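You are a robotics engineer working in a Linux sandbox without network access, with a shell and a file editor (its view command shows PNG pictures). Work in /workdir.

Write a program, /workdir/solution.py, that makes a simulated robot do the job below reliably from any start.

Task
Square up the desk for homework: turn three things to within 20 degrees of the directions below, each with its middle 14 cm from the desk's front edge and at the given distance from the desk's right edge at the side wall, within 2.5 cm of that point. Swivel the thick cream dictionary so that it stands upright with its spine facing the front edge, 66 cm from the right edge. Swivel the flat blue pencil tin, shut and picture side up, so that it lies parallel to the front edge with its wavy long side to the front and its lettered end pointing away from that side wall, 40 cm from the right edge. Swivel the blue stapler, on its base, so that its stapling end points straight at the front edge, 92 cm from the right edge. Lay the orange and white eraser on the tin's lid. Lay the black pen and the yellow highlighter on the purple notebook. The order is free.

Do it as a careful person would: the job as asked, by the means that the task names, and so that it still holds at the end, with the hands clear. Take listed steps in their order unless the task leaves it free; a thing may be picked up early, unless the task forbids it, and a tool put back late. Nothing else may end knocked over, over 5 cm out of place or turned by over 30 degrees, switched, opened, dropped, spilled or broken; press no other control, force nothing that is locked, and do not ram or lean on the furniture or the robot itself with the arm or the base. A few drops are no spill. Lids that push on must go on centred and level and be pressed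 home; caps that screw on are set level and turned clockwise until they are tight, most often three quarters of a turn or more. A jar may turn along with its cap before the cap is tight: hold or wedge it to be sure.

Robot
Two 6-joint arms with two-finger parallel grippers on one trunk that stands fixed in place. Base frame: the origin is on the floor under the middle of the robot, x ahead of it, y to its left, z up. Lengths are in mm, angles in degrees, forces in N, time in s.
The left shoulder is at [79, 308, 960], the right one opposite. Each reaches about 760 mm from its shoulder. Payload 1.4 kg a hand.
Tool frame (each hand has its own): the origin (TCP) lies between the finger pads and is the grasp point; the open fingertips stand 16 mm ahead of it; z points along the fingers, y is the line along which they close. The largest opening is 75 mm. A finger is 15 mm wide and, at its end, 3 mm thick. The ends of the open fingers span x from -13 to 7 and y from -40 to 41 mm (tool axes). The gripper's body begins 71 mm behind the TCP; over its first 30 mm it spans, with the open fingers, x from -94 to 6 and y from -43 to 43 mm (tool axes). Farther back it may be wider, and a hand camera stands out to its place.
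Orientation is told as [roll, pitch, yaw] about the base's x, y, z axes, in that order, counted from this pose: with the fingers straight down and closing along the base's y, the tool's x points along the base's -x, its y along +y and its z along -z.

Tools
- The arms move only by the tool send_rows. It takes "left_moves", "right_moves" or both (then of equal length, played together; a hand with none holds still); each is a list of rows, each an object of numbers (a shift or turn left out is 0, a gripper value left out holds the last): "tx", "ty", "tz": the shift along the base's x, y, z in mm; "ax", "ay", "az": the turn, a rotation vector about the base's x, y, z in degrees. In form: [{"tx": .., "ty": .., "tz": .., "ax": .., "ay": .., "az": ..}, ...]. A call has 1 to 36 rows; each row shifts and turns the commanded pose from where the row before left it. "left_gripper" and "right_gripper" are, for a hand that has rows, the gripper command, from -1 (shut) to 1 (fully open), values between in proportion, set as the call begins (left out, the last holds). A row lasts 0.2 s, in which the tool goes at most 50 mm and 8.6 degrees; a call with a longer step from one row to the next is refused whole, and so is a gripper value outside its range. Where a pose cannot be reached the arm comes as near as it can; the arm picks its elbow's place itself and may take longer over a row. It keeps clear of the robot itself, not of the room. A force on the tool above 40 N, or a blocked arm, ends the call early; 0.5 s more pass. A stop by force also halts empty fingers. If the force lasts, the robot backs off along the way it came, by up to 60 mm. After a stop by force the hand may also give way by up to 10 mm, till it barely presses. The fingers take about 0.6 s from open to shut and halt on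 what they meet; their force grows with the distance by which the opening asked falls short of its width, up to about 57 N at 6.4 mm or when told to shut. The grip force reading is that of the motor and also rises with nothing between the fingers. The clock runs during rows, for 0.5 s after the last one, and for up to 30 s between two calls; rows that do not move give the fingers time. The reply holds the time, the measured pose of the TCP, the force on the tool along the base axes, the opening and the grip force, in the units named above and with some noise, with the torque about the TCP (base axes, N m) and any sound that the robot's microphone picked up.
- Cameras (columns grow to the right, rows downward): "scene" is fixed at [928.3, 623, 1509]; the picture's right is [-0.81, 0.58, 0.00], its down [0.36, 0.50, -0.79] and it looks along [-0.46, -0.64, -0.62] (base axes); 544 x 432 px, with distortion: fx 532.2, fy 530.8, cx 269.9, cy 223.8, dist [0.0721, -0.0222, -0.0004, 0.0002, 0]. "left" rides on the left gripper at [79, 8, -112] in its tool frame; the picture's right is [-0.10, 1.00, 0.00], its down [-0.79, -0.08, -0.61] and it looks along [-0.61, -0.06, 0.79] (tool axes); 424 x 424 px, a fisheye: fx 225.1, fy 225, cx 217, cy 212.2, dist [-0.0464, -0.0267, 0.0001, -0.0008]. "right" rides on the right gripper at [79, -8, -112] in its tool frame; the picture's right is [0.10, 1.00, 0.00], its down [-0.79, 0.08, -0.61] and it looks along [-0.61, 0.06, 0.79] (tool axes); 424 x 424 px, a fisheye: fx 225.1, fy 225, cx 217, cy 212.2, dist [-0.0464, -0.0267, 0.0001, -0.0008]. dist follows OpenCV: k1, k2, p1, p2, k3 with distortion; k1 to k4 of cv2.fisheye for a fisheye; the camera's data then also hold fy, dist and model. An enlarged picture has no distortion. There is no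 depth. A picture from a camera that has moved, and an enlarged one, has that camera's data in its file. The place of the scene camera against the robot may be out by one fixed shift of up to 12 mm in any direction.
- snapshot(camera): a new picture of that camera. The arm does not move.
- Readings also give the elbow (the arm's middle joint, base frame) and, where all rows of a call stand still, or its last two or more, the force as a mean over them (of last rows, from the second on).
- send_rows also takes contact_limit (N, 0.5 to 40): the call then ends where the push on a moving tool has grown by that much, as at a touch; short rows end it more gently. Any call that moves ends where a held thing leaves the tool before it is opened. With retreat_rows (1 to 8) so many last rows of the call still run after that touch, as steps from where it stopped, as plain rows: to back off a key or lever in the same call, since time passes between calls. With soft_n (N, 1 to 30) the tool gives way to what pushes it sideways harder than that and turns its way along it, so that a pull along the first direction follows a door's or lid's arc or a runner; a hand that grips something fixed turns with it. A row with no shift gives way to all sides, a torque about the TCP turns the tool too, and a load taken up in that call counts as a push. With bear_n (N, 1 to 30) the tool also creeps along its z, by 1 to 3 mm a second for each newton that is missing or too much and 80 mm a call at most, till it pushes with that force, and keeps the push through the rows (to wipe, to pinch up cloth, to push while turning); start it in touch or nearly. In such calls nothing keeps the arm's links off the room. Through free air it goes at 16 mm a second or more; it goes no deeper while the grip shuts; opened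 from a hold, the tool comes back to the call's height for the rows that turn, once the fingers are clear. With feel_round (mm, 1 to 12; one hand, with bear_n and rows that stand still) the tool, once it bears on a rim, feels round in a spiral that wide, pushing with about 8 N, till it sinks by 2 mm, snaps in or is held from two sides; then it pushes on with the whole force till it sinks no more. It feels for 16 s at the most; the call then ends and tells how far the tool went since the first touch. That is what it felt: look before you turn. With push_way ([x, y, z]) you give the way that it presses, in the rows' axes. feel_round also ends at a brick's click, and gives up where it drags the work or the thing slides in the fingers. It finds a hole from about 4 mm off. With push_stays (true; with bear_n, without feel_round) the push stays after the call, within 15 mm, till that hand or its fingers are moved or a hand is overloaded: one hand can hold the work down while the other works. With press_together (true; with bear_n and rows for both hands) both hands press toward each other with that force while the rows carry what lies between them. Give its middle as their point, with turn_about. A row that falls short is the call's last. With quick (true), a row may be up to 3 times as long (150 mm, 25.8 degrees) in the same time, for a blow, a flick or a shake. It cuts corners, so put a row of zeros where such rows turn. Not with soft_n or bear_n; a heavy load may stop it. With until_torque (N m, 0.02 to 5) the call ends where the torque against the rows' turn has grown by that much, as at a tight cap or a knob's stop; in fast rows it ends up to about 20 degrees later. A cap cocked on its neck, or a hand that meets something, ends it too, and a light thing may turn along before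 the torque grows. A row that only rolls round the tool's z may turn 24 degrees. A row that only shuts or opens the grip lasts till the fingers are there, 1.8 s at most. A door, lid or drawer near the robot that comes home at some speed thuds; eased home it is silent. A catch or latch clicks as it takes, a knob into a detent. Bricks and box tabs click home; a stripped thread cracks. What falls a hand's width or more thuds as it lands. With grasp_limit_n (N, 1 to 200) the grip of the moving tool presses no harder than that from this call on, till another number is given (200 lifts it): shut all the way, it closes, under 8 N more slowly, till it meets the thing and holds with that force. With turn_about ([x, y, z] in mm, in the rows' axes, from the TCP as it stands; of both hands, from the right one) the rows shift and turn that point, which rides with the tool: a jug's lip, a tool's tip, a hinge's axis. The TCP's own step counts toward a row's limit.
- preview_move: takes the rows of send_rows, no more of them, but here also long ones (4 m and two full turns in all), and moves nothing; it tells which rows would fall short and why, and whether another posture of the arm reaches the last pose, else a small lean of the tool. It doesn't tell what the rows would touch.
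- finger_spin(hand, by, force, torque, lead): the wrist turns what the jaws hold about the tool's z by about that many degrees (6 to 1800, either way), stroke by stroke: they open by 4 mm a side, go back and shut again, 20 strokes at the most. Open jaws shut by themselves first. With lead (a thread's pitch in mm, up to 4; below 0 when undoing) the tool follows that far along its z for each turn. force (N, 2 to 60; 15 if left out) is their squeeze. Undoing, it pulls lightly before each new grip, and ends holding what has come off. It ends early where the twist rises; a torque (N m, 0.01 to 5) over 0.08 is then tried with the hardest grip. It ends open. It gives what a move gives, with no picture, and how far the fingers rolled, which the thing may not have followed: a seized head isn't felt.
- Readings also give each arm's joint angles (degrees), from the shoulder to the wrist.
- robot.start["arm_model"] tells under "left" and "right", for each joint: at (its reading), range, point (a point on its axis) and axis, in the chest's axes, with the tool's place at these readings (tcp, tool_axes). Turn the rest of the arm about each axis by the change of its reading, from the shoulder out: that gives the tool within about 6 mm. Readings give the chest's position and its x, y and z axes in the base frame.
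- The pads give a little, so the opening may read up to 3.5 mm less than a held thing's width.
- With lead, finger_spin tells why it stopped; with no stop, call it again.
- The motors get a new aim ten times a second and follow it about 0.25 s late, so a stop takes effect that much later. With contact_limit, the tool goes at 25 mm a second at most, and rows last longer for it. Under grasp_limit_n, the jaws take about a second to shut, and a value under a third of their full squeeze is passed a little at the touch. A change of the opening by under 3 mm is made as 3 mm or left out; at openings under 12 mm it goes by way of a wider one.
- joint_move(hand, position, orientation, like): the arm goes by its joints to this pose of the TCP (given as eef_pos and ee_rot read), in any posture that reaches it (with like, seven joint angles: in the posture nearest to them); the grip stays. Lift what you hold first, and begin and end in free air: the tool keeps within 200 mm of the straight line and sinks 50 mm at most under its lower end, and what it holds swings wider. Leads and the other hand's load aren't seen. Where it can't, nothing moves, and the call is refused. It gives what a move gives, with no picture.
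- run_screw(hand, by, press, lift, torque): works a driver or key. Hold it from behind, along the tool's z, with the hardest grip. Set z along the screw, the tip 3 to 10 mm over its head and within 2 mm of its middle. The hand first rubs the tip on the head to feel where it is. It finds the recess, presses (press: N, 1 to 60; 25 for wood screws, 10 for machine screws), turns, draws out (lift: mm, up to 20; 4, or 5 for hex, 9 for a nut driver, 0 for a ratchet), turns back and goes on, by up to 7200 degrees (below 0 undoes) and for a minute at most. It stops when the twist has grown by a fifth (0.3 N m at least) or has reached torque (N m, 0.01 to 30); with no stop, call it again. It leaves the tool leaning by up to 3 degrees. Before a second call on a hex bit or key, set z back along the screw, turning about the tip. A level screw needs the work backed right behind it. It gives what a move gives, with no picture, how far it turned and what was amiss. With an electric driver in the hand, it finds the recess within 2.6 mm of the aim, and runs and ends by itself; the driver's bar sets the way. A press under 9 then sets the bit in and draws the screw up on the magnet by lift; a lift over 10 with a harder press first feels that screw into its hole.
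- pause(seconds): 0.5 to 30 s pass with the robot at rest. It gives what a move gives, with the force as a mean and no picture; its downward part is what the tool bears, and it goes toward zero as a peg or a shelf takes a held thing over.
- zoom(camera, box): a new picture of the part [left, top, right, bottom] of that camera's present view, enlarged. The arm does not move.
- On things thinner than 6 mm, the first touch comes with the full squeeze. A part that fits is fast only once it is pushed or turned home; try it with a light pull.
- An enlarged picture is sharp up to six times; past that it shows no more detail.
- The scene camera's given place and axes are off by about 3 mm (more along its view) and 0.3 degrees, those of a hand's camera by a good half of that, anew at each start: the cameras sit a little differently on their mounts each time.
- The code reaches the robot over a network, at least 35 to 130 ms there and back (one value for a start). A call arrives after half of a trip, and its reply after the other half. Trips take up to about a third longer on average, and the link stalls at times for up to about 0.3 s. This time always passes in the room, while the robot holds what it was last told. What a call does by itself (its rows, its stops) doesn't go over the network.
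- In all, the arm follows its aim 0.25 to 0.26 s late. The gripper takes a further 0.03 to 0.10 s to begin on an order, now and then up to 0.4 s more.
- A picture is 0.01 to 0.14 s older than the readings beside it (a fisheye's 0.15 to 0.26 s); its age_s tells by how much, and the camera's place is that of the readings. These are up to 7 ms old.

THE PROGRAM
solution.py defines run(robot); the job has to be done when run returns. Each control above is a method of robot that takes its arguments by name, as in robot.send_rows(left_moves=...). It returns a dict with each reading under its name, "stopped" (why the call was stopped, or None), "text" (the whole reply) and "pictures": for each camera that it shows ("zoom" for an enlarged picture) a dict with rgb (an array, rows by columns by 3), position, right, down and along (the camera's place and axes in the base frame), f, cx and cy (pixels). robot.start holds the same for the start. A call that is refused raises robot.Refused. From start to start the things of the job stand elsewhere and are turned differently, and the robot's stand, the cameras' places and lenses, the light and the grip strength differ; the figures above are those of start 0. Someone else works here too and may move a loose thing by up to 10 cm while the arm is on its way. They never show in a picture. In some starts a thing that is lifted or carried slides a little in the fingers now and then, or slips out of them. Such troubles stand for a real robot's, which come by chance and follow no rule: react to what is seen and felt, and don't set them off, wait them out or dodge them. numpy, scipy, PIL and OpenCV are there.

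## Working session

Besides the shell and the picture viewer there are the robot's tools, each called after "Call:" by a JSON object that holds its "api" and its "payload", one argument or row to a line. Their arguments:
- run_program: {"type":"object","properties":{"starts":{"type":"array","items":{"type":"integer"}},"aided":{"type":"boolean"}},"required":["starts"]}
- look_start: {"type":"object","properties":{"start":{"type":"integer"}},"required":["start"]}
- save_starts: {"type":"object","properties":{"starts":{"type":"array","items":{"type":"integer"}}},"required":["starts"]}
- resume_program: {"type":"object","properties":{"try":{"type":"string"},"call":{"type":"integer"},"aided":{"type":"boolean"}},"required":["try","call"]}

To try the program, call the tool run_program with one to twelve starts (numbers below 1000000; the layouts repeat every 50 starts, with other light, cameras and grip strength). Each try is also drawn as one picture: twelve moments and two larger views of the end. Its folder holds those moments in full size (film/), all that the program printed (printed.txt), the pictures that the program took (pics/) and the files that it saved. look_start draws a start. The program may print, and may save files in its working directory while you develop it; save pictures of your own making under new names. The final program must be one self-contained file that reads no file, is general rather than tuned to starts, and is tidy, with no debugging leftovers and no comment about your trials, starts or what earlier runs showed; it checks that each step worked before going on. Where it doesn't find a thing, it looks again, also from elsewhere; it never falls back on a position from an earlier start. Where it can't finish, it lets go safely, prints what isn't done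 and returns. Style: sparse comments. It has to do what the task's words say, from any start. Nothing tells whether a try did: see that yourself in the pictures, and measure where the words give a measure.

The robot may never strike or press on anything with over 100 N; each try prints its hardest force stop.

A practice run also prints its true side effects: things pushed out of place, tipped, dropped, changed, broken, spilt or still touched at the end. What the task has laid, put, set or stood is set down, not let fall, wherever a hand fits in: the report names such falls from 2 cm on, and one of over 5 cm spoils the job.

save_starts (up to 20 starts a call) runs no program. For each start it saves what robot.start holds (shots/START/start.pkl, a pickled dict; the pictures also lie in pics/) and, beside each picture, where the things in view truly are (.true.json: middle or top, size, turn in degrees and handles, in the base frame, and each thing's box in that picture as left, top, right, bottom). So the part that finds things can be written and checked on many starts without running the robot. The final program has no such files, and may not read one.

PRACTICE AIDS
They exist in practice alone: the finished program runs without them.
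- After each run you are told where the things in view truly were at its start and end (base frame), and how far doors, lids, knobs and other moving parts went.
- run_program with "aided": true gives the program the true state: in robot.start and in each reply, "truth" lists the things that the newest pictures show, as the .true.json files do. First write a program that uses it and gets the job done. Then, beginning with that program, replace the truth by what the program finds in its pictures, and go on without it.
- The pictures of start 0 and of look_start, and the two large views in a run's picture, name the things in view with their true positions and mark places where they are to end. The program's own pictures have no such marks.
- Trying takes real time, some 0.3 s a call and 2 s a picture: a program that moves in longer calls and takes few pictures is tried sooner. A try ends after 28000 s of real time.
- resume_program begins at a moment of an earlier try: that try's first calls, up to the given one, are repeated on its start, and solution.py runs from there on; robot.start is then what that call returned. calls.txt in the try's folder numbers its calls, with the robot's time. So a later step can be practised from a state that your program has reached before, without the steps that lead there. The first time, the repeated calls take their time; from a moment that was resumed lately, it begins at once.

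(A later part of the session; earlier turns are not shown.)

View /workdir/runs/008_start0/film.png

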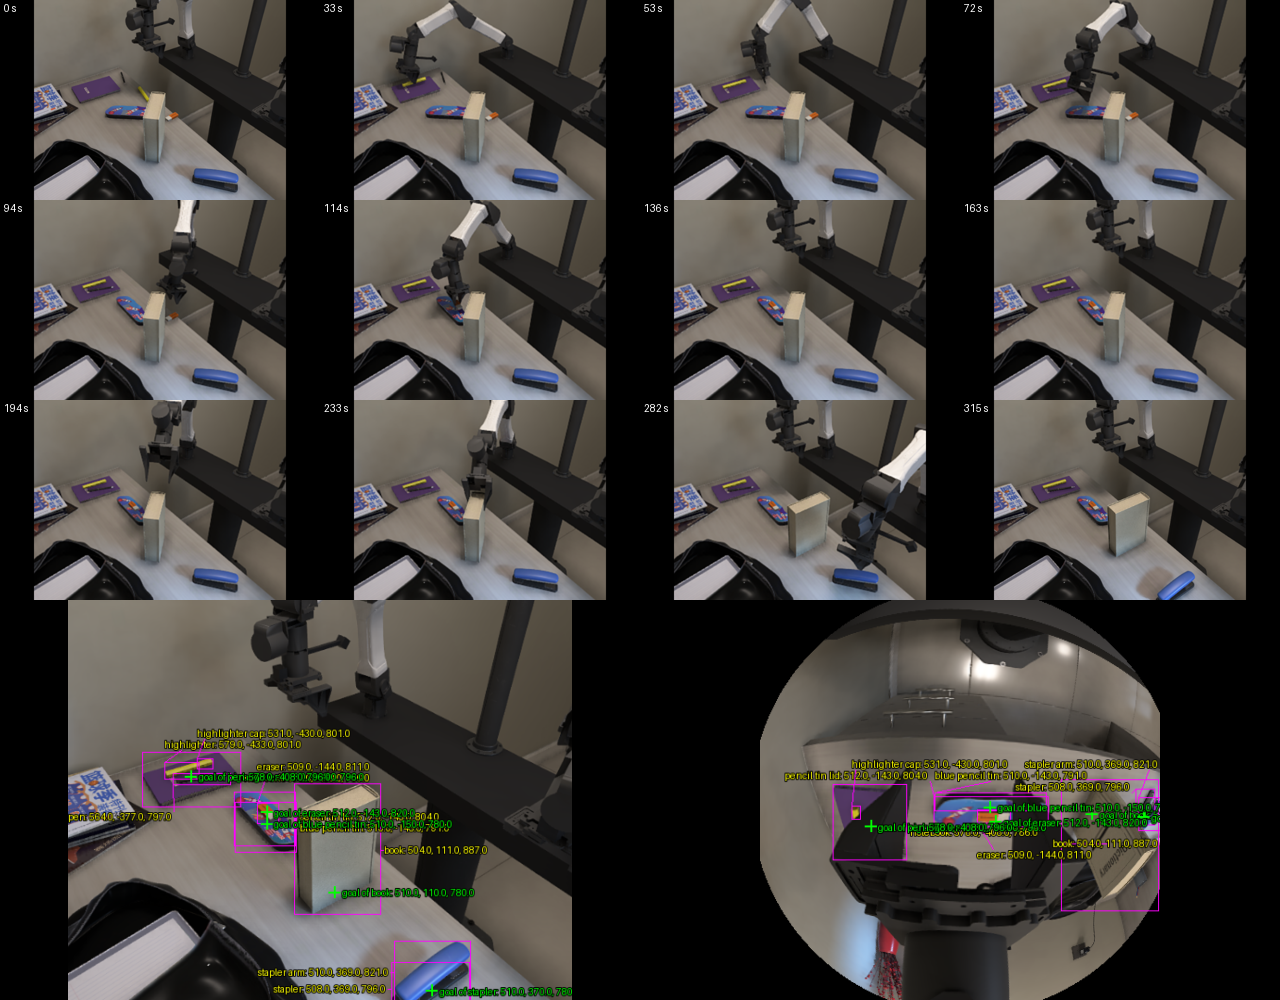

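```bash
cd /workdir/dev; cat build.sh; wc -l p*.py devtail.py; cat p0_base.py p1_shapes.py p2_view.py
```

```text
#!/bin/sh
cd /workdir/dev; cat p0_base.py p1_shapes.py p2_view.py p3_find.py p4_arm.py p5_world.py p6_plan.py p7_work.py > ../solution.py
[ "$1" = final ] || cat devtail.py >> ../solution.py
   84 p0_base.py
   86 p1_shapes.py
  203 p2_view.py
  173 p3_find.py
  171 p4_arm.py
  235 p5_world.py
  276 p6_plan.py
  234 p7_work.py
   57 devtail.py
 1519 total
"""Square up the desk: swivel the dictionary, tin and stapler into place and lay the small things on top."""
from collections import namedtuple
from itertools import chain

import cv2
import numpy as np
from scipy.sparse.csgraph import shortest_path
from scipy.spatial import ConvexHull
from scipy.spatial.transform import Rotation

DESK_Z = 780.0
UP = np.array([0.0, 0.0, 1.0])
DOWN = np.diag([-1.0, 1.0, -1.0])


# ---------------------------------------------------------------- geometry

def turn(v):
    return cv2.Rodrigues(np.radians(np.asarray(v, float)))[0]


def turn_of(R):
    return Rotation.from_matrix(R).as_rotvec(degrees=True)


def about_z(a):
    c, s = np.cos(np.radians(a)), np.sin(np.radians(a))
    o = np.zeros_like(c)
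    return np.stack([c, -s, o, s, c, o, o, o, o + 1], -1).reshape(*o.shape, 3, 3)


def wrap(a, period=360.0):
    return (a + period / 2) % period - period / 2


def unit(v):
    return v / (np.linalg.norm(v, axis=-1, keepdims=True) + 1e-9)


def box(x0, x1, y0, y1, z0, z1):
    return np.array([(x, y, z) for x in (x0, x1) for y in (y0, y1) for z in (z0, z1)], float)


def rod(half, radius, sides):
    a = (np.arange(sides) + 0.5) * 2 * np.pi / sides
    r = radius / np.cos(np.pi / sides)
    return np.array([(x, r * np.sin(t), radius - r * np.cos(t)) for x in (-half, half) for t in a])


def flat(outline, z):
    return np.c_[np.array(outline, float), np.full(len(outline), float(z))]


def placed(points, pose, z=0.0):
    return points @ about_z(pose[2]).T + [pose[0], pose[1], DESK_Z + z]


def relative(points, pose, z=0.0):
    return (points - np.array([pose[0], pose[1], DESK_Z + z])) @ about_z(pose[2])


def faces(points):
    return np.unique(ConvexHull(points).equations.round(4), axis=0)


def along_edges(starts, ends, step):
    """Points about step apart on the given segments, with their directions."""
    length = np.linalg.norm(ends - starts, axis=1)
    total = np.cumsum(length)
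    n = max(2, int(total[-1] / step))
    s = (np.arange(n) + 0.5) * total[-1] / n
    i = np.searchsorted(total, s)
    way = unit(ends - starts)[i]
    return ends[i] - way * (total[i] - s)[:, None], way


def blocked(eye, points, planes, grow=0.0):
    """Which of the lines from eye to the points pass through a convex body."""
    n, room = planes[:, :3], grow - planes[:, 3] - planes[:, :3] @ eye
    rate = (points - eye) @ n.T
    t = room / np.where(np.abs(rate) < 1e-9, 1e-9, rate)
    enter = np.where(rate < 0, t, 0.0).max(-1)
    leave = np.where(rate >= 0, t, 1.0).min(-1)
    return np.maximum(enter, 0.0) < np.minimum(leave, 1.0)


# ---------------------------------------------------------------- what things look like
# Each shape has its middle at the origin, its length along x and its foot at z = 0.
# The dictionary's spine, the tin's lettering and the stapler's mouth are at -x.

TIN_LID = [(-115, -12), (-112, -20), (-105, -26), (-98, -28.5), (-87, -30), (-76, -30), (-64, -27.3), (-53, -26.7),
           (-42, -28), (-18, -34), (-10, -34), (15, -31.3), (51, -32.5), (71, -30.5), (86, -27.3), (93, -23.5),
           (103, -11), (112, 4), (115, 14), (112.5, 23), (106, 29.5), (99, 32), (76, 34), (-82, 34), (-92, 30.7),
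           (-98, 26.5), (-106, 13.5), (-113, -3)]
COVER = [(-105, -71), (-102, -74), (102, -74), (105, -71), (105, 71), (102, 74), (-102, 74), (-105, 71)]
SOLE = [(x * a, y * b) for x, y in ((75, 10), (72, 16), (66, 19)) for a in (-1, 1) for b in (-1, 1)]
# Sections of the stapler's blue shell: x, half width, lower edge, crown.
SHELL = [(-69.6, 7.5, 47, 51), (-63, 15.3, 43, 55), (-30, 17.6, 41, 59), (10, 17, 35, 52), (64, 16.4, 27, 43.6),
         (70, 10, 31, 39.6)]


def shell(sections):
    return np.array([(x, side * w * a, low + (top - low) * b) for x, w, low, top in sections
                     for a, b in ((1, 0), (0.97, 0.5), (0.75, 0.85), (0.3, 1)) for side in (-1, 1)])


class Shape:
    def __init__(self, cue, size, skin, level, solid=True, ends=360):
        self.cue, self.size, self.skin, self.level, self.solid, self.ends = cue, size, skin, level, solid, ends
        self.body = box(-size[0] / 2, size[0] / 2, -size[1] / 2, size[1] / 2, 0, size[2])
        self.planes = faces(self.body)
        self.middle = (skin.min(0) + skin.max(0)) / 2 * [1, 1, 0]

    def contour(self, eye, step):
        """Points and directions (anticlockwise from above) of the coloured part's rim, as seen from eye."""
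        ring = self.skin
        if self.solid:
            drop = np.maximum(eye[2] - ring[:, 2:], 1.0)
            ring = ring[cv2.convexHull(((ring[:, :2] - eye[:2]) / drop).astype(np.float32), returnPoints=False)[:, 0]]
        return along_edges(ring, np.roll(ring, -1, 0), step)


class SleeveShape(Shape):
    def contour(self, eye, step):
        starts, ends = self.skin.copy(), np.roll(self.skin, -1, 0)
        near = (starts[:, 1] == ends[:, 1]) & (eye[1] / starts[:, 1] > 1)
        starts[near, 2] = ends[near, 2] = 1.5
        return along_edges(starts, ends, step * 0.6)


class BookShape(Shape):
    def contour(self, eye, step):
        low, top = self.skin, self.skin + UP * self.size[2]
        side = np.roll(low, -1, 0) - low
        seen = np.einsum('ij,ij->i', np.cross(side, UP), eye - low) > 0
        rim = seen | (eye[2] > top[0, 2])
        upright = seen != np.roll(seen, 1)
        upright |= seen & (np.abs(low[:, 1]) > 25)
        starts = np.r_[low[seen], top[rim], low[upright]]
        ends = np.r_[(low + side)[seen], (top + side)[rim], top[upright]]
        return along_edges(starts, ends, step * 1.5)


class DeskShape(Shape):
    def contour(self, eye, step):
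        starts, ends = [(0, 1300, 0), (0, 0, 0)], [(0, 0, 0), (330, 0, 0)]
        return along_edges(np.array(starts, float), np.array(ends, float), step * 1.5)


SHAPES = {
    'desk': DeskShape('any', (1, 1, 1), np.zeros((1, 3)), 0),
    'book': BookShape('any', (150, 52, 215),
                      flat([(-69.5, -26), (75, -26), (75, 26), (-69.5, 26), (-74.5, 10), (-74.5, -10)], 0), 215),
    'notebook': Shape('purple', (210, 152, 13), flat(COVER, 13), 13, solid=False, ends=180),
    'tin': Shape('blue', (230, 68, 25), flat(TIN_LID, 23), 24, solid=False),
    'stapler': Shape('blue', (150, 38, 59), shell(SHELL), 44),
    'sole': Shape('dark', (150, 38, 8), np.r_[flat(SOLE, 0), flat(SOLE, 7)], 7),
    'highlighter': Shape('yellow', (120, 17, 17), rod(60, 8.5, 8), 9, ends=180),
    'eraser': SleeveShape('orange', (62, 22, 12), flat([(-29.5, -11), (7, -11), (7, 11), (-29.5, 11)], 12), 9),
    'pen': Shape('dark', (142, 11, 10), rod(58, 5, 12), 5, ends=180),
}

# The gripper in its tool frame. A finger is given outward from its pad.
FINGER = np.array([(-4, 0, 17), (3, 0, 17), (-4, 4, 17), (3, 4, 17), (7, 0, 0), (2, 0, -58), (2, 31, -58),
                   (-50, 0, -70), (-50, 38, -70), (-20, 0, 0)], float)
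PALM = box(-94, 3, -66, 66, -200, -60)


def gripper_planes(width):
    return [faces((FINGER + [0, width / 2, 0]) * [1, side, 1]) for side in (-1, 1)] + [faces(PALM)]


# ---------------------------------------------------------------- pictures

def white_balance(rgb):
    px = rgb.reshape(-1, 3).astype(np.float32)
    px = px[px.mean(1) > np.percentile(px.mean(1), 55)]
    return 1 / np.median(px / px.mean(1, keepdims=True), axis=0)


class View:
    """A picture with its camera. tool: the gripper's pose in that camera's frame; screens: balls that hide things."""

    def __init__(self, picture, gain, tool=None, width=75.0):
        self.rgb = picture['rgb'].astype(np.float32) * gain.astype(np.float32)
        self.size = np.array(self.rgb.shape[1::-1])
        self.f = np.array([picture['f'], picture.get('fy', picture['f'])])
        self.c = np.array([picture['cx'], picture['cy']])
        self.model, self.dist = picture.get('model'), picture.get('dist')
        u, _, v = np.linalg.svd(np.stack([picture['right'], picture['down'], picture['along']], 1))
        self.pos, self.R = np.array(picture['position'], float), u @ v
        self.tool = tool
        self.gripper = gripper_planes(width) if tool else []
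        self.screens = np.zeros((0, 4))
        self.maps = {}

    def pixels(self, q):
        if self.model == 'fisheye':
            r = np.hypot(q[..., 0], q[..., 1]) + 1e-9
            t = np.minimum(np.arctan2(r, q[..., 2]), 1.3)
            n = q[..., :2] * (t * np.polyval([*self.dist[::-1], 1], t * t) / r)[..., None]
        else:
            n = q[..., :2] / np.maximum(q[..., 2:], 1.0)
            if self.model:
                k1, k2, p1, p2, k3 = self.dist
                x, y = n[..., 0], n[..., 1]
                r2 = np.minimum(x * x + y * y, 1.5)
                n = n * np.polyval([k3, k2, k1, 1], r2)[..., None] + np.stack(
                    [2 * p1 * x * y + p2 * (r2 + 2 * x * x), p1 * (r2 + 2 * y * y) + 2 * p2 * x * y], -1)
        return n * self.f + self.c

    def project(self, points):
        return self.pixels((points - self.pos) @ self.R)

    def shows(self, points, uv=None):
        uv = self.project(points) if uv is None else uv
        ok = ((uv > 3) & (uv < self.size - 4)).all(-1)
        if self.model == 'fisheye':
            ok &= np.linalg.norm(uv - self.c, axis=-1) < 216
        if len(self.screens):
            rays, to = unit(points - self.pos), self.screens[:, :3] - self.pos
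            far = np.linalg.norm(to, axis=1)
            ok &= (rays @ to.T < np.sqrt(np.maximum(far ** 2 - self.screens[:, 3] ** 2, 0))).all(-1)
        if self.tool:
            at, axes = self.tool
            eye, points = -at @ axes, ((points - self.pos) @ self.R - at) @ axes
            for planes in self.gripper:
                ok &= ~blocked(eye, points, planes, 2.5)
        return ok

    def cue(self, name):
        """Channels that rise inside a thing of that colour and are level on anything grey."""
        if name not in self.maps:
            r, g, b = np.moveaxis(cv2.GaussianBlur(self.rgb, (0, 0), 0.7), -1, 0)
            self.maps[name] = {
                'light': lambda: np.maximum(np.maximum(r, g), b) + 12,
                'yellow': lambda: np.minimum(r, g) - b,
                'orange': lambda: r - (g + b) / 2,
                'purple': lambda: (r + b) / 2 - g,
                'blue': lambda: np.maximum(b - r, 0.7 * (r - g)),
                'dark': lambda: -self.cue('light'),
                'any': lambda: np.stack([(r + g + b) / 3, r + g - 2 * b], -1),
            }[name]()
        return self.maps[name]

    def likeness(self, name):
        """0 to 1: how much each pixel has that colour."""
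        key = name + '?'
        if key not in self.maps:
            r, g, b = np.moveaxis(cv2.GaussianBlur(self.rgb, (0, 0), 0.8), -1, 0) / self.cue('light')
            self.maps[key] = {
                'yellow': lambda: ramp(np.minimum(r, g) - b, 0.2, 0.4) * ramp(g - r, -0.25, -0.12),
                'orange': lambda: ramp(r - b, 0.3, 0.48) * ramp(r - g, 0.18, 0.3) * ramp(g - b, 0.03, 0.14),
                'purple': lambda: ramp(np.minimum(r, b) - g, 0.04, 0.13) * ramp(b - r, -0.05, 0.05),
                'blue': lambda: ramp(b - r, 0.3, 0.45) * ramp(g - r, -0.05, 0.05),
                'cream': lambda: ramp(r + g - 2 * b, 0.08, 0.2) * ramp(b - g, -0.4, -0.3) * ramp(g - r, -0.25, -0.15),
                'gaudy': lambda: ramp(np.maximum(b - r, r - g), 0.25, 0.42),
            }[name]()
        return self.maps[key]


def ramp(v, low, high):
    return np.clip((v - low) / (high - low), 0, 1).astype(np.float32)


def sample(image, uv):
    uv = np.asarray(uv, np.float32)
    if uv.ndim == 2:
        return sample(image, uv[None])[0]
    return cv2.remap(image, uv[..., 0], uv[..., 1], cv2.INTER_LINEAR, borderMode=cv2.BORDER_REPLICATE)


def find_edges(view, cue, uv, normals, reach):
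    """How far along each normal the picture's edge lies, and how distinct it is (0 to 1)."""
    t = np.arange(-reach - 2, reach + 3, dtype=float)
    tangents = normals[:, ::-1] * [1, -1]
    line = uv[:, None] + t[None, :, None] * normals[:, None]
    image = view.cue(cue)
    profile = sum(sample(image, line + k * tangents[:, None]) for k in (-1.3, 0, 1.3)) / 3
    light = sample(view.cue('light'), line)
    light = np.maximum(light[:, :-2], light[:, 2:])
    fall = profile[:, :-2] - profile[:, 2:]
    fall = np.linalg.norm(fall, axis=-1) * 1.8 if cue == 'any' else np.maximum(fall, 0)
    strength = fall / light
    mid = fall[:, 1:-1]
    score = np.where((mid >= fall[:, :-2]) & (mid >= fall[:, 2:]), np.sqrt(strength[:, 1:-1]), 0)
    if reach > 4 and cue not in ('any', 'dark'):
        like = sample(view.likeness('gaudy' if cue == 'blue' else cue), np.concatenate(
            [line[:, 2:-2] + k * normals[:, None] for k in (-2.5, 3, 7)]))
        inside, outside, beyond = np.split(like, 3)
        score = score * (0.1 + inside) * (1.1 - np.maximum(outside, beyond))
    score = score * np.exp(-(t[2:-2] / reach) ** 2)
    rows, i = np.arange(len(uv)), score.argmax(1)
    a, b, c = (fall[rows, i + k] for k in range(3))
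    offset = t[i + 2] + np.clip((a - c) / np.minimum(2 * (a - 2 * b + c), -1e-6), -0.6, 0.6)
    return offset, ramp(strength[rows, i + 1], 0.035, 0.11) * (score[rows, i] > 0)


class Mark:
    """A thing as one picture sees it."""

    def __init__(self, name, pose, z=0.0):
        self.name, self.shape, self.pose, self.z = name, SHAPES[name], np.array(pose, float), z
        self.count, self.seen, self.support = 0, 0.0, 0.0

    def hides(self, view, points, grow=2.0):
        if self.name == 'desk':
            return np.zeros(points.shape[:-1], bool)
        return blocked(relative(view.pos, self.pose, self.z), relative(points, self.pose, self.z),
                       self.shape.planes, grow)

    def measure(self, view, others, reach):
        eye = relative(view.pos, self.pose, self.z)
        points, ways = self.shape.contour(eye, 2.0)
        world = placed(points, self.pose, self.z)
        uv = view.project(world)
        run = np.cumsum(np.minimum(np.linalg.norm(np.diff(uv, axis=0, prepend=uv[:1]), axis=1), 4.0)) // 4
        keep = np.diff(run, prepend=-1) > 0
        points, ways, world, uv = points[keep], ways[keep], world[keep], uv[keep]
        ok = view.shows(world, uv)
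        for other in others:
            if other is not self and (other.z + other.shape.size[2] > self.z + self.shape.level + 1):
                ok &= ~other.hides(view, world)
        self.count, self.seen, self.support = int(ok.sum()), ok.mean(), 0.0
        if self.count < 6:
            return None
        step = view.project(placed(points + ways, self.pose, self.z))[ok] - uv[ok]
        normals = unit(step)[:, ::-1] * [-1, 1]
        offset, weight = find_edges(view, self.shape.cue, uv[ok], normals, reach)
        self.support = float(np.mean(weight * np.exp(-(offset / 2.2) ** 2)))
        return points[ok], uv[ok] + offset[:, None] * normals, normals, weight


def fit(view, marks, prior, reaches, bystanders=(), start=None):
    """Move the camera and the marks until their contours lie on the picture's edges.
    The unknowns are the camera's shift and turn, then x, y and yaw of each mark; prior is their covariance.
    Returns their change and their new covariance."""
    pos, R, poses = view.pos, view.R, [m.pose.copy() for m in marks]
    stiffness = np.linalg.inv(prior)

    def apply(x):
        view.pos, view.R = pos + x[:3], turn(x[3:6]) @ R
        for k, m in enumerate(marks):
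            m.pose = poses[k] + x[6 + 3 * k:9 + 3 * k]

    x, H = np.zeros(len(prior)) if start is None else start, stiffness
    apply(x)
    for reach in reaches:
        found = [m.measure(view, [*marks, *bystanders], reach) for m in marks]
        for scale in (0.6, 0.35, 0.25):
            H, g = stiffness.copy(), -stiffness @ x
            for k, (m, edges) in enumerate(zip(marks, found)):
                if edges is None:
                    continue
                points, target, normals, weight = edges
                world = placed(points, m.pose, m.z)
                uv = view.project(world)
                slope = np.stack([((view.project(world + 0.1 * e) - uv) * normals).sum(1) * 10 for e in np.eye(3)], 1)
                spin = np.radians(np.cross(world - view.pos, slope))
                swivel = np.radians(np.cross(world - [*m.pose[:2], 0], slope))[:, 2:]
                J = np.c_[-slope, -spin, slope[:, :2], swivel]
                miss = ((target - uv) * normals).sum(1)
                noise = 0.6 ** 2 + (0.5 * np.linalg.norm(slope, axis=1)) ** 2
                w = weight / (1 + miss ** 2 / (noise + (scale * reach) ** 2)) ** 2
                w = w / (noise + (0.15 * reach) ** 2) / (1 + len(w) / 40)
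                i = np.r_[0:6, 6 + 3 * k:9 + 3 * k]
                H[np.ix_(i, i)] += (J.T * w) @ J
                g[i] += J.T @ (w * miss)
            x = x + np.linalg.solve(H, g)
            apply(x)
    for m in marks:
        m.measure(view, [*marks, *bystanders], 4)
    return x, np.linalg.inv(H)
```

```bash
cd /workdir/dev; cat p3_find.py p4_arm.py
```

```text
# ---------------------------------------------------------------- finding things

def rectify(view, area, z, res, marks=(), grow=3.0):
    """Pixel and visibility of each point of a level grid; rows run along x, columns along y."""
    x, y = np.meshgrid(np.arange(area[0], area[1], res), np.arange(area[2], area[3], res), indexing='ij')
    points = np.stack([x, y, np.full(x.shape, DESK_Z + z)], -1)
    uv = view.project(points)
    ok = view.shows(points, uv)
    for m in marks:
        ok &= ~m.hides(view, points, grow)
    return uv, ok


def peaks(score, count, floor, apart):
    score, found = score.copy(), []
    while len(found) < count and score.max() > floor:
        i, j = np.unravel_index(score.argmax(), score.shape)
        found.append((i, j))
        score[max(0, i - apart):i + apart + 1, max(0, j - apart):j + apart + 1] = floor
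    return found


def guesses(view, name, area, z, marks):
    """Poses at which the picture has a patch of the thing's colour and outline."""
    shape = SHAPES[name]
    res = 2.0 if shape.size[1] < 30 else 4.0
    uv, ok = rectify(view, area, z + shape.level, res, marks, 7.0 if name == 'pen' else 2.0)
    if ok.sum() < 50:
        return []
    if name == 'pen':
        light = sample(view.cue('light'), uv)
        like = ramp(1 - light / cv2.morphologyEx(light, cv2.MORPH_CLOSE, np.ones((13, 13))), 0.12, 0.35)
    elif name == 'book':
        like = sample(view.likeness('cream'), uv) * sample(view.cue('light'), uv)
        top = np.sort(like[ok])[-min(150, ok.sum())] + 1
        like = ramp(like, 0.65 * top, 0.9 * top)
    elif shape.cue == 'blue':
        blue = sample(view.cue('blue'), uv) / sample(view.cue('light'), uv)
        like = ramp(cv2.morphologyEx(blue, cv2.MORPH_TOPHAT, np.ones((25, 25))), 0.08, 0.22)
    else:
        like = sample(view.likeness(shape.cue), uv)
    outline = shape.skin[:, :2] - shape.middle[:2]
    if shape.solid:
        outline = cv2.convexHull(outline.astype(np.float32))[:, 0]
    half = int((np.abs(outline).max() + 25) / res)
    hit, spill = ((2 * like - 0.8) * ok).astype(np.float32), (like * ok).astype(np.float32)
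    scores, yaws = [], np.arange(0, 180, 12 if name == 'eraser' else 5)
    for yaw in yaws:
        inside = np.zeros((2 * half + 1,) * 2, np.uint8)
        corners = (outline @ about_z(yaw)[:2, :2].T / res + half)[:, ::-1]
        cv2.fillPoly(inside, [np.round(corners * 16).astype(np.int32)], 1, shift=4)
        ring = cv2.dilate(inside, np.ones((9, 9))) - cv2.dilate(inside, np.ones((3, 3)))
        scores.append(cv2.filter2D(hit, -1, inside / inside.sum(), borderType=cv2.BORDER_CONSTANT)
                      - cv2.filter2D(spill, -1, ring / ring.sum(), borderType=cv2.BORDER_CONSTANT))
    scores = np.array(scores)
    best = scores.max(0)
    return [np.array([area[0] + i * res, area[2] + j * res, yaws[scores[:, i, j].argmax()]])
            for i, j in peaks(best, 4, max(0.12, 0.4 * best.max()), int(20 / res))]


def patch(view, mark, others, x, y, z):
    """Colours and visibility on a grid of points in the thing's own frame."""
    points = placed(np.stack(np.meshgrid(x, y, z, indexing='ij'), -1).reshape(-1, 3).astype(float), mark.pose, mark.z)
    uv = view.project(points)
    ok = view.shows(points, uv)
    for other in others:
        if other.name != mark.name and other.z + other.shape.size[2] > mark.z + min(z) + 3:
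            ok &= ~other.hides(view, points)
    return sample(view.rgb, uv), ok


def spine_gap(view, mark, others, end):
    """How clearly the book's top has, at that end, the dark gap between pages and spine."""
    rgb, ok = patch(view, mark, others, end * np.arange(56, 80, 0.5), np.linspace(-12, 12, 5), [215])
    light = rgb.mean(1).reshape(-1, 5)
    gap = cv2.morphologyEx(light, cv2.MORPH_BLACKHAT, np.ones((21, 1))) / (np.median(light) + 5)
    return float(ramp(np.median(gap.max(0)), 0.05, 0.25)) if ok.all() else np.nan


def title(view, mark, others):
    """Positive if the cover in view has lettering just where it should, or none where it should not."""
    eye = relative(view.pos, mark.pose)
    side = np.sign(eye[1])
    squareness = (abs(eye[1]) - 26) / np.linalg.norm(eye - [0, 0, 130])
    rgb, ok = patch(view, mark, others, np.linspace(-45, 45, 31), [26 * side], np.arange(80, 190, 2.0))
    if squareness < 0.15 or ok.mean() < 0.6:
        return 0.0
    light = rgb.mean(1).reshape(31, -1)
    paper = cv2.morphologyEx(light, cv2.MORPH_CLOSE, np.ones((1, 15)))
    ink = np.percentile((1 - light / (paper + 5)).ravel()[ok], 93)
    return -side * (2 * ramp(ink, 0.1, 0.22) - 1) * min(1.0, 3 * squareness)


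def facing(view, mark, others):
    """Evidence that the thing points the way its pose says; it is lower if the thing is end for end."""
    if mark.name == 'tin':
        total = 0.0
        for side in (1, -1):
            rgb, ok = patch(view, mark, others, side * np.linspace(0, 80, 17), side * np.linspace(-27, -12, 5), [24])
            turquoise = ramp((rgb[:, 1] - rgb[:, 0]) / (rgb.max(1) + 12), 0.05, 0.2)
            total += side * np.mean((2 * turquoise - 1) * ok)
        return total + 3 * mark.support
    if mark.name == 'book':
        gaps = [spine_gap(view, mark, others, end) for end in (-1, 1)]
        return title(view, mark, others) + np.nan_to_num(gaps[0] - gaps[1])
    if mark.name == 'eraser':
        ends = [patch(view, mark, others, np.linspace(x, x + 14, 5), [-4, 0, 4], [12]) for x in (12, -50)]
        (white, seen), (beyond, seen_beyond) = ends
        return float(np.clip(3 * np.log((white.min(1).mean() + 9) / (beyond.min(1).mean() + 9)), -1, 1)
                     * seen.mean() * seen_beyond.mean())
    if mark.name == 'stapler':
        sole = Mark('sole', mark.pose, mark.z)
        sole.measure(view, others, 5)
        return 4 * sole.support + 3 * mark.support
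    return 0.0


def spot(view, name, area, z, marks, hint=(0.0, 0.0)):
    """The best match for a thing in this part of the picture, and how sure its direction is.
    hint is a yaw that is thought likely, and how sure that is."""
    shape, pos, R, found = SHAPES[name], view.pos, view.R, []
    for pose in guesses(view, name, area, z, marks):
        scale = view.f[0] / np.linalg.norm(placed(np.zeros(3), pose) - view.pos)
        reaches, ways = [max(3, int(r * scale)) for r in (14, 10, 7, 4, 2)], []
        for yaw in pose[2] + np.arange(0, shape.ends, 180):
            mark = Mark(name, [*pose[:2], yaw] - about_z(yaw) @ shape.middle, z)
            fit(view, [mark], np.diag([1e-4] * 6 + [12, 12, 8]) ** 2, reaches, marks)
            view.pos, view.R = pos, R
            ways.append((facing(view, mark, marks) + hint[1] * np.cos(np.radians(yaw - hint[0])) / 2, mark))
        ways.sort(key=lambda way: -way[0])
        liking, mark = ways[0]
        if mark.support > 0.68 and mark.count >= 14 and mark.seen > 0.4:
            found.append((mark.support * (1 + mark.seen), mark, min(liking - ways[-1][0], 3.0)))
    return max(found, key=lambda f: f[0], default=(0, None, 0))[1:]


def plain_grid(view, pose, xs, ys):
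    """Log colours on a grid in the frame of pose, and where it shows nothing colourful."""
    points = placed(np.stack(np.meshgrid(xs, ys, [0.0], indexing='ij'), -1)[:, :, 0], pose)
    uv = view.project(points)
    log = np.log(sample(view.rgb, uv) + 12)
    plain = view.shows(points, uv) & (np.ptp(log, axis=-1) < 0.4)
    return log, cv2.erode(plain.astype(np.uint8), np.ones((11, 11))) > 0


def front_edge(views):
    """A pose on the desk's front edge: of the long lines that the views share, the one next to the desk's top."""
    xs, yaws = np.arange(180, 560, 2.0), np.arange(-6, 6.1, 0.5)
    cover = np.zeros((len(yaws), len(xs) - 3))
    for k, yaw in enumerate(yaws):
        for view in views:
            log, plain = plain_grid(view, (0, 0, yaw), xs, np.arange(-550, 550, 3.0))
            smooth = cv2.blur(log, (11, 2))
            step = ramp(np.linalg.norm(smooth[3:] - smooth[:-3], axis=-1), 0.04, 0.16) * plain[1:-2]
            cover[k] += step.sum(1) / np.maximum(plain[1:-2].sum(1), 170)
    cover = cv2.blur(cover, (3, 1))
    k, i = max(peaks(cover, 3, 0.85 * cover.max(), 12), key=lambda line: line[1])
    return about_z(yaws[k]) @ [xs[i + 1], 0, yaws[k]]


def wall_line(view, front):
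    """How distinct the thin seam between the desk's top and the side wall is, and the corner that it gives."""
    ys, best = np.arange(-900, -200, 1.0), (-1.0, front)
    for pose in front + np.outer([-0.5, 0, 0.5], UP):
        log, plain = plain_grid(view, pose, np.arange(5, 340, 2.0), ys)
        light = cv2.blur(log.mean(-1), (2, 9))
        ridge = np.maximum(cv2.morphologyEx(light, cv2.MORPH_TOPHAT, np.ones((1, 11))),
                           cv2.morphologyEx(light, cv2.MORPH_BLACKHAT, np.ones((1, 11))))
        seam = (ramp(cv2.dilate(ridge, np.ones((1, 3))), 0.02, 0.09) * plain).sum(0) / np.maximum(plain.sum(0), 100)
        best = max(best, (seam.max(), front + about_z(pose[2]) @ [0, ys[seam.argmax()] - 2, 0]), key=lambda b: b[0])
    return best


# ---------------------------------------------------------------- arms

SIDES = {'right': 1.0, 'left': -1.0}
LIMITS = np.array([(-148, 173), (-88, 118), (26, 175), (-88, 88), (2, 178), (-118, 118)], float)
SHOULDER = np.array([60.0, -300.0, 960.0])
UPPER, FORE, WRIST, BEND = 264.0, 252.3, 74.0, np.radians(13.77)
WRIST_TO_TCP = np.array([44.3, 0.0, 166.3])
TIP = np.array([0.0, 0.0, 16.0])
PLAY = np.array([0.2, 0.62, 0.52, 0.42, 0.38, 0.33])
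DROOP = np.array([0.1, 0.17, -0.08, 0.08, 0.05, 0.07])
STIFFNESS = np.array([80, 80, 80, 20, 10, 10], float)
# Balls that fill the hand: x, y, z in the tool frame and radius. Those of a finger count y from its pad.
FINGER_BALLS = np.array([(-1, 1.5, 13.5, 3.5), (-9, 3, 4, 5), (1, 3, 4, 5), (-16, 6, -9, 8), (-2, 6, -9, 8),
                         (-24, 10, -28, 13), (-6, 10, -28, 13), (-26, 14, -58, 25)])
HAND_BALLS = np.array([(-70, -25, -97, 27), (-70, 25, -97, 27), (-18, -25, -97, 27), (-18, 25, -97, 27),
                       (-44, -55, -92, 25), (-44, 55, -92, 25), (-44, 0, -135, 42), (35, 0, -125, 22),
                       (84, 0, -120, 28)])
FINGERS = 2 * len(FINGER_BALLS)


def arm_axes(heading):
    out = np.stack([np.cos(heading), np.sin(heading), 0 * heading], -1)
    return out, np.cross(UP, out), lambda pitch: np.sin(pitch)[..., None] * out + np.cos(pitch)[..., None] * UP


def forward(hand, q):
    """Tool position and axes, and the joints from the shoulder to the wrist."""
    q, mirror = np.radians(np.moveaxis(q, -1, 0)), np.array([1, SIDES[hand], 1])
    out, across, ray = arm_axes(q[0])
    last = ray(q[1] + q[2] + q[3])
    links = [SHOULDER + 20 * out, UPPER * ray(q[1]), FORE * ray(q[1] + q[2] - BEND), WRIST * last]
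    joints = np.cumsum(np.stack(links, -2), -2) * mirror
    z = np.sin(q[4])[..., None] * last + np.cos(q[4])[..., None] * across
    x = np.cross(across, last)
    x = np.cos(q[5])[..., None] * x + np.sin(q[5])[..., None] * np.cross(z, x)
    R = np.stack([x * mirror, np.cross(z * mirror, x * mirror), z * mirror], -1)
    return joints[..., 3, :] + R @ WRIST_TO_TCP, R, joints


def inverse(hand, p, R):
    """Joint angles for a tool pose; out of reach, the elbow comes out straight, beyond its limit."""
    mirror = np.array([1, SIDES[hand], 1])
    x, z, w = R[..., 0] * mirror, R[..., 2] * mirror, (p - R @ WRIST_TO_TCP) * mirror - SHOULDER
    heading = np.arctan2(w[..., 1], w[..., 0])
    out, across, ray = arm_axes(heading)
    pitch = np.arctan2((z * out).sum(-1), z[..., 2]) % (2 * np.pi)
    normal = np.cross(across, ray(pitch))
    r, h = (w * out).sum(-1) - 20 - WRIST * np.sin(pitch), w[..., 2] - WRIST * np.cos(pitch)
    elbow = np.arccos(np.clip((r * r + h * h - UPPER ** 2 - FORE ** 2) / (2 * UPPER * FORE), -1, 1))
    lift = np.arctan2(r, h) - np.arctan2(FORE * np.sin(elbow), UPPER + FORE * np.cos(elbow))
    return np.degrees(np.stack([heading, lift, elbow + BEND, pitch - lift - elbow - BEND,
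                                np.arccos(np.clip((z * across).sum(-1), -1, 1)),
                                np.arctan2((x * np.cross(z, normal)).sum(-1), (x * normal).sum(-1))], -1))


def slack(q):
    return np.minimum(q - LIMITS[:, 0], LIMITS[:, 1] - q).min(-1)


def balls(hand, q, width):
    """Centres and radii of balls that fill the fingers, the hand and the arm."""
    p, R, joints = forward(hand, q)
    own = np.concatenate([(FINGER_BALLS + [0, width / 2, 0, 0]) * [1, s, 1, 1] for s in (-1, 1)] + [HAND_BALLS])
    _, elbow, knuckle, wrist = np.moveaxis(joints, -2, 0)
    across = unit(np.cross(UP, elbow - knuckle))
    motor = wrist + 55 * np.cross(across, wrist - knuckle) / WRIST
    arm = [(wrist, 42), (motor, 38), (knuckle, 45), (elbow, 55)]
    arm += [(knuckle + t * (elbow - knuckle), 45) for t in (0.25, 0.5, 0.75)]
    centres = np.concatenate([p[..., None, :] + own[:, :3] @ np.swapaxes(R, -1, -2),
                              np.stack([c for c, _ in arm], -2)], -2)
    return centres, np.r_[own[:, 3], [r for _, r in arm]]


class Stopped(Exception):
    pass


class Arm:
    """One arm. q are its joint readings; p and R are where the belief says that the tool truly is."""

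    def __init__(self, robot, hand, belief):
        self.robot, self.hand, self.belief = robot, hand, belief
        self.read(robot.start)
        self.home, self.aim, self.sag, self.load = self.q, forward(hand, self.q)[:2], -DROOP, 0.0

    def read(self, reply):
        self.q = np.delete(np.array(reply[self.hand + '_joint angles'], float), 2)
        self.width = reply[self.hand + '_gripper_width']

    def errors(self, e=None):
        """Joint offsets, shift and turn between the readings and the truth."""
        e = self.belief[self.hand] if e is None else e
        drift = forward(self.hand, self.home + e[:6])[0] - forward(self.hand, self.home)[0]
        return e[:6], e[6:9] + e[9:12] - drift, turn(e[12:])

    def pose(self, q=None, e=None):
        offsets, shift, twist = self.errors(e)
        p, R, _ = forward(self.hand, (self.q if q is None else q) + offsets)
        return p + shift, twist @ R

    def solve(self, p, R):
        offsets, shift, twist = self.errors()
        return inverse(self.hand, p - shift, twist.T @ R) - offsets

    def balls(self, q=None, width=None):
        offsets, shift, _ = self.errors()
        centres, radii = balls(self.hand, (self.q if q is None else q) + offsets, width or self.width)
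        return centres + shift, radii

    def send(self, rows, width=None, **options):
        if width is not None:
            options[self.hand + '_gripper'] = float(np.clip(width / 37.5 - 1, -1, 1))
        for k in range(0, len(rows), 36):
            moves = [dict(zip(('tx', 'ty', 'tz', 'ax', 'ay', 'az'), map(float, row))) for row in rows[k:k + 36]]
            reply = self.robot.send_rows(**{self.hand + '_moves': moves}, **options)
            self.read(reply)
            if reply['stopped']:
                self.aim = forward(self.hand, self.q)[:2]
                raise Stopped(reply['stopped'])

    def grip(self, width, force=200):
        self.send(np.zeros((4 if width else 7, 6)), width, grasp_limit_n=force)

    def levers(self, q):
        """The lever in metres that a weight in the hand has about each joint."""
        turned = forward(self.hand, q[..., None, :] + np.degrees(1e-3) * np.eye(6))[0]
        return turned[..., 2] - forward(self.hand, q)[0][..., 2:]

    def give(self):
        """How far the hand sinks for each newton of load."""
        return 1000 * np.sum(self.levers(self.q) ** 2 / STIFFNESS)

    def through(self, way, pace=32.0):
        """Evenly paced joint angles along a chain of them."""
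        p, R, _ = forward(self.hand, way)
        steps = np.maximum(np.linalg.norm(np.diff(p, axis=0), axis=1), np.abs(np.diff(way, axis=0)) @ [6, 5, 4, 3, 3, 4] / 1.5)
        run = np.r_[0, np.cumsum(steps + 1e-6)]
        marks = np.linspace(0, run[-1], 2 + int(run[-1] / pace))[1:]
        return np.stack([np.interp(marks, run, joint) for joint in way.T], 1)

    def follow(self, path, width=None, free=True):
        """Go through the joint angles, aiming ahead by the joints' play and by what the load bends them."""
        way = np.clip(np.diff(np.r_[[self.q], path], axis=0) / 0.04, -1, 1)
        if slack(path).min() < 0.5:
            raise Stopped('out of reach')
        aims = path + PLAY * way + self.sag + np.degrees(self.load * self.levers(path) / STIFFNESS)
        rows = []
        for p, R in zip(*forward(self.hand, aims)[:2]):
            step = np.r_[p - self.aim[0], turn_of(R @ self.aim[1].T)]
            n = 1 + int(max(np.linalg.norm(step[:3]) / 45, np.linalg.norm(step[3:]) / 8))
            rows += [step / n] * n
            self.aim = p, R
        self.send(rows + [np.zeros(6)], width)
        if free:
            self.sag = self.sag + 0.6 * np.abs(way[-1]) * np.clip(path[-1] - self.q, -1, 1)

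    def settle(self, p, R, within=1.2):
        for _ in range(3):
            now, axes = self.pose()
            if np.linalg.norm(now - p) < within and np.linalg.norm(turn_of(axes @ R.T)) < within:
                break
            self.follow(self.solve(p, R)[None])

    def line(self, p, R, pace=15.0, free=True):
        now, axes = self.pose()
        spin = turn_of(R @ axes.T)
        n = 1 + int(max(np.linalg.norm(p - now), 4 * np.linalg.norm(spin)) / pace)
        t = np.arange(1, n + 1)[:, None] / n
        self.follow(self.solve(now + t * (p - now), np.array([turn(v) for v in t * spin]) @ axes), free=free)
```

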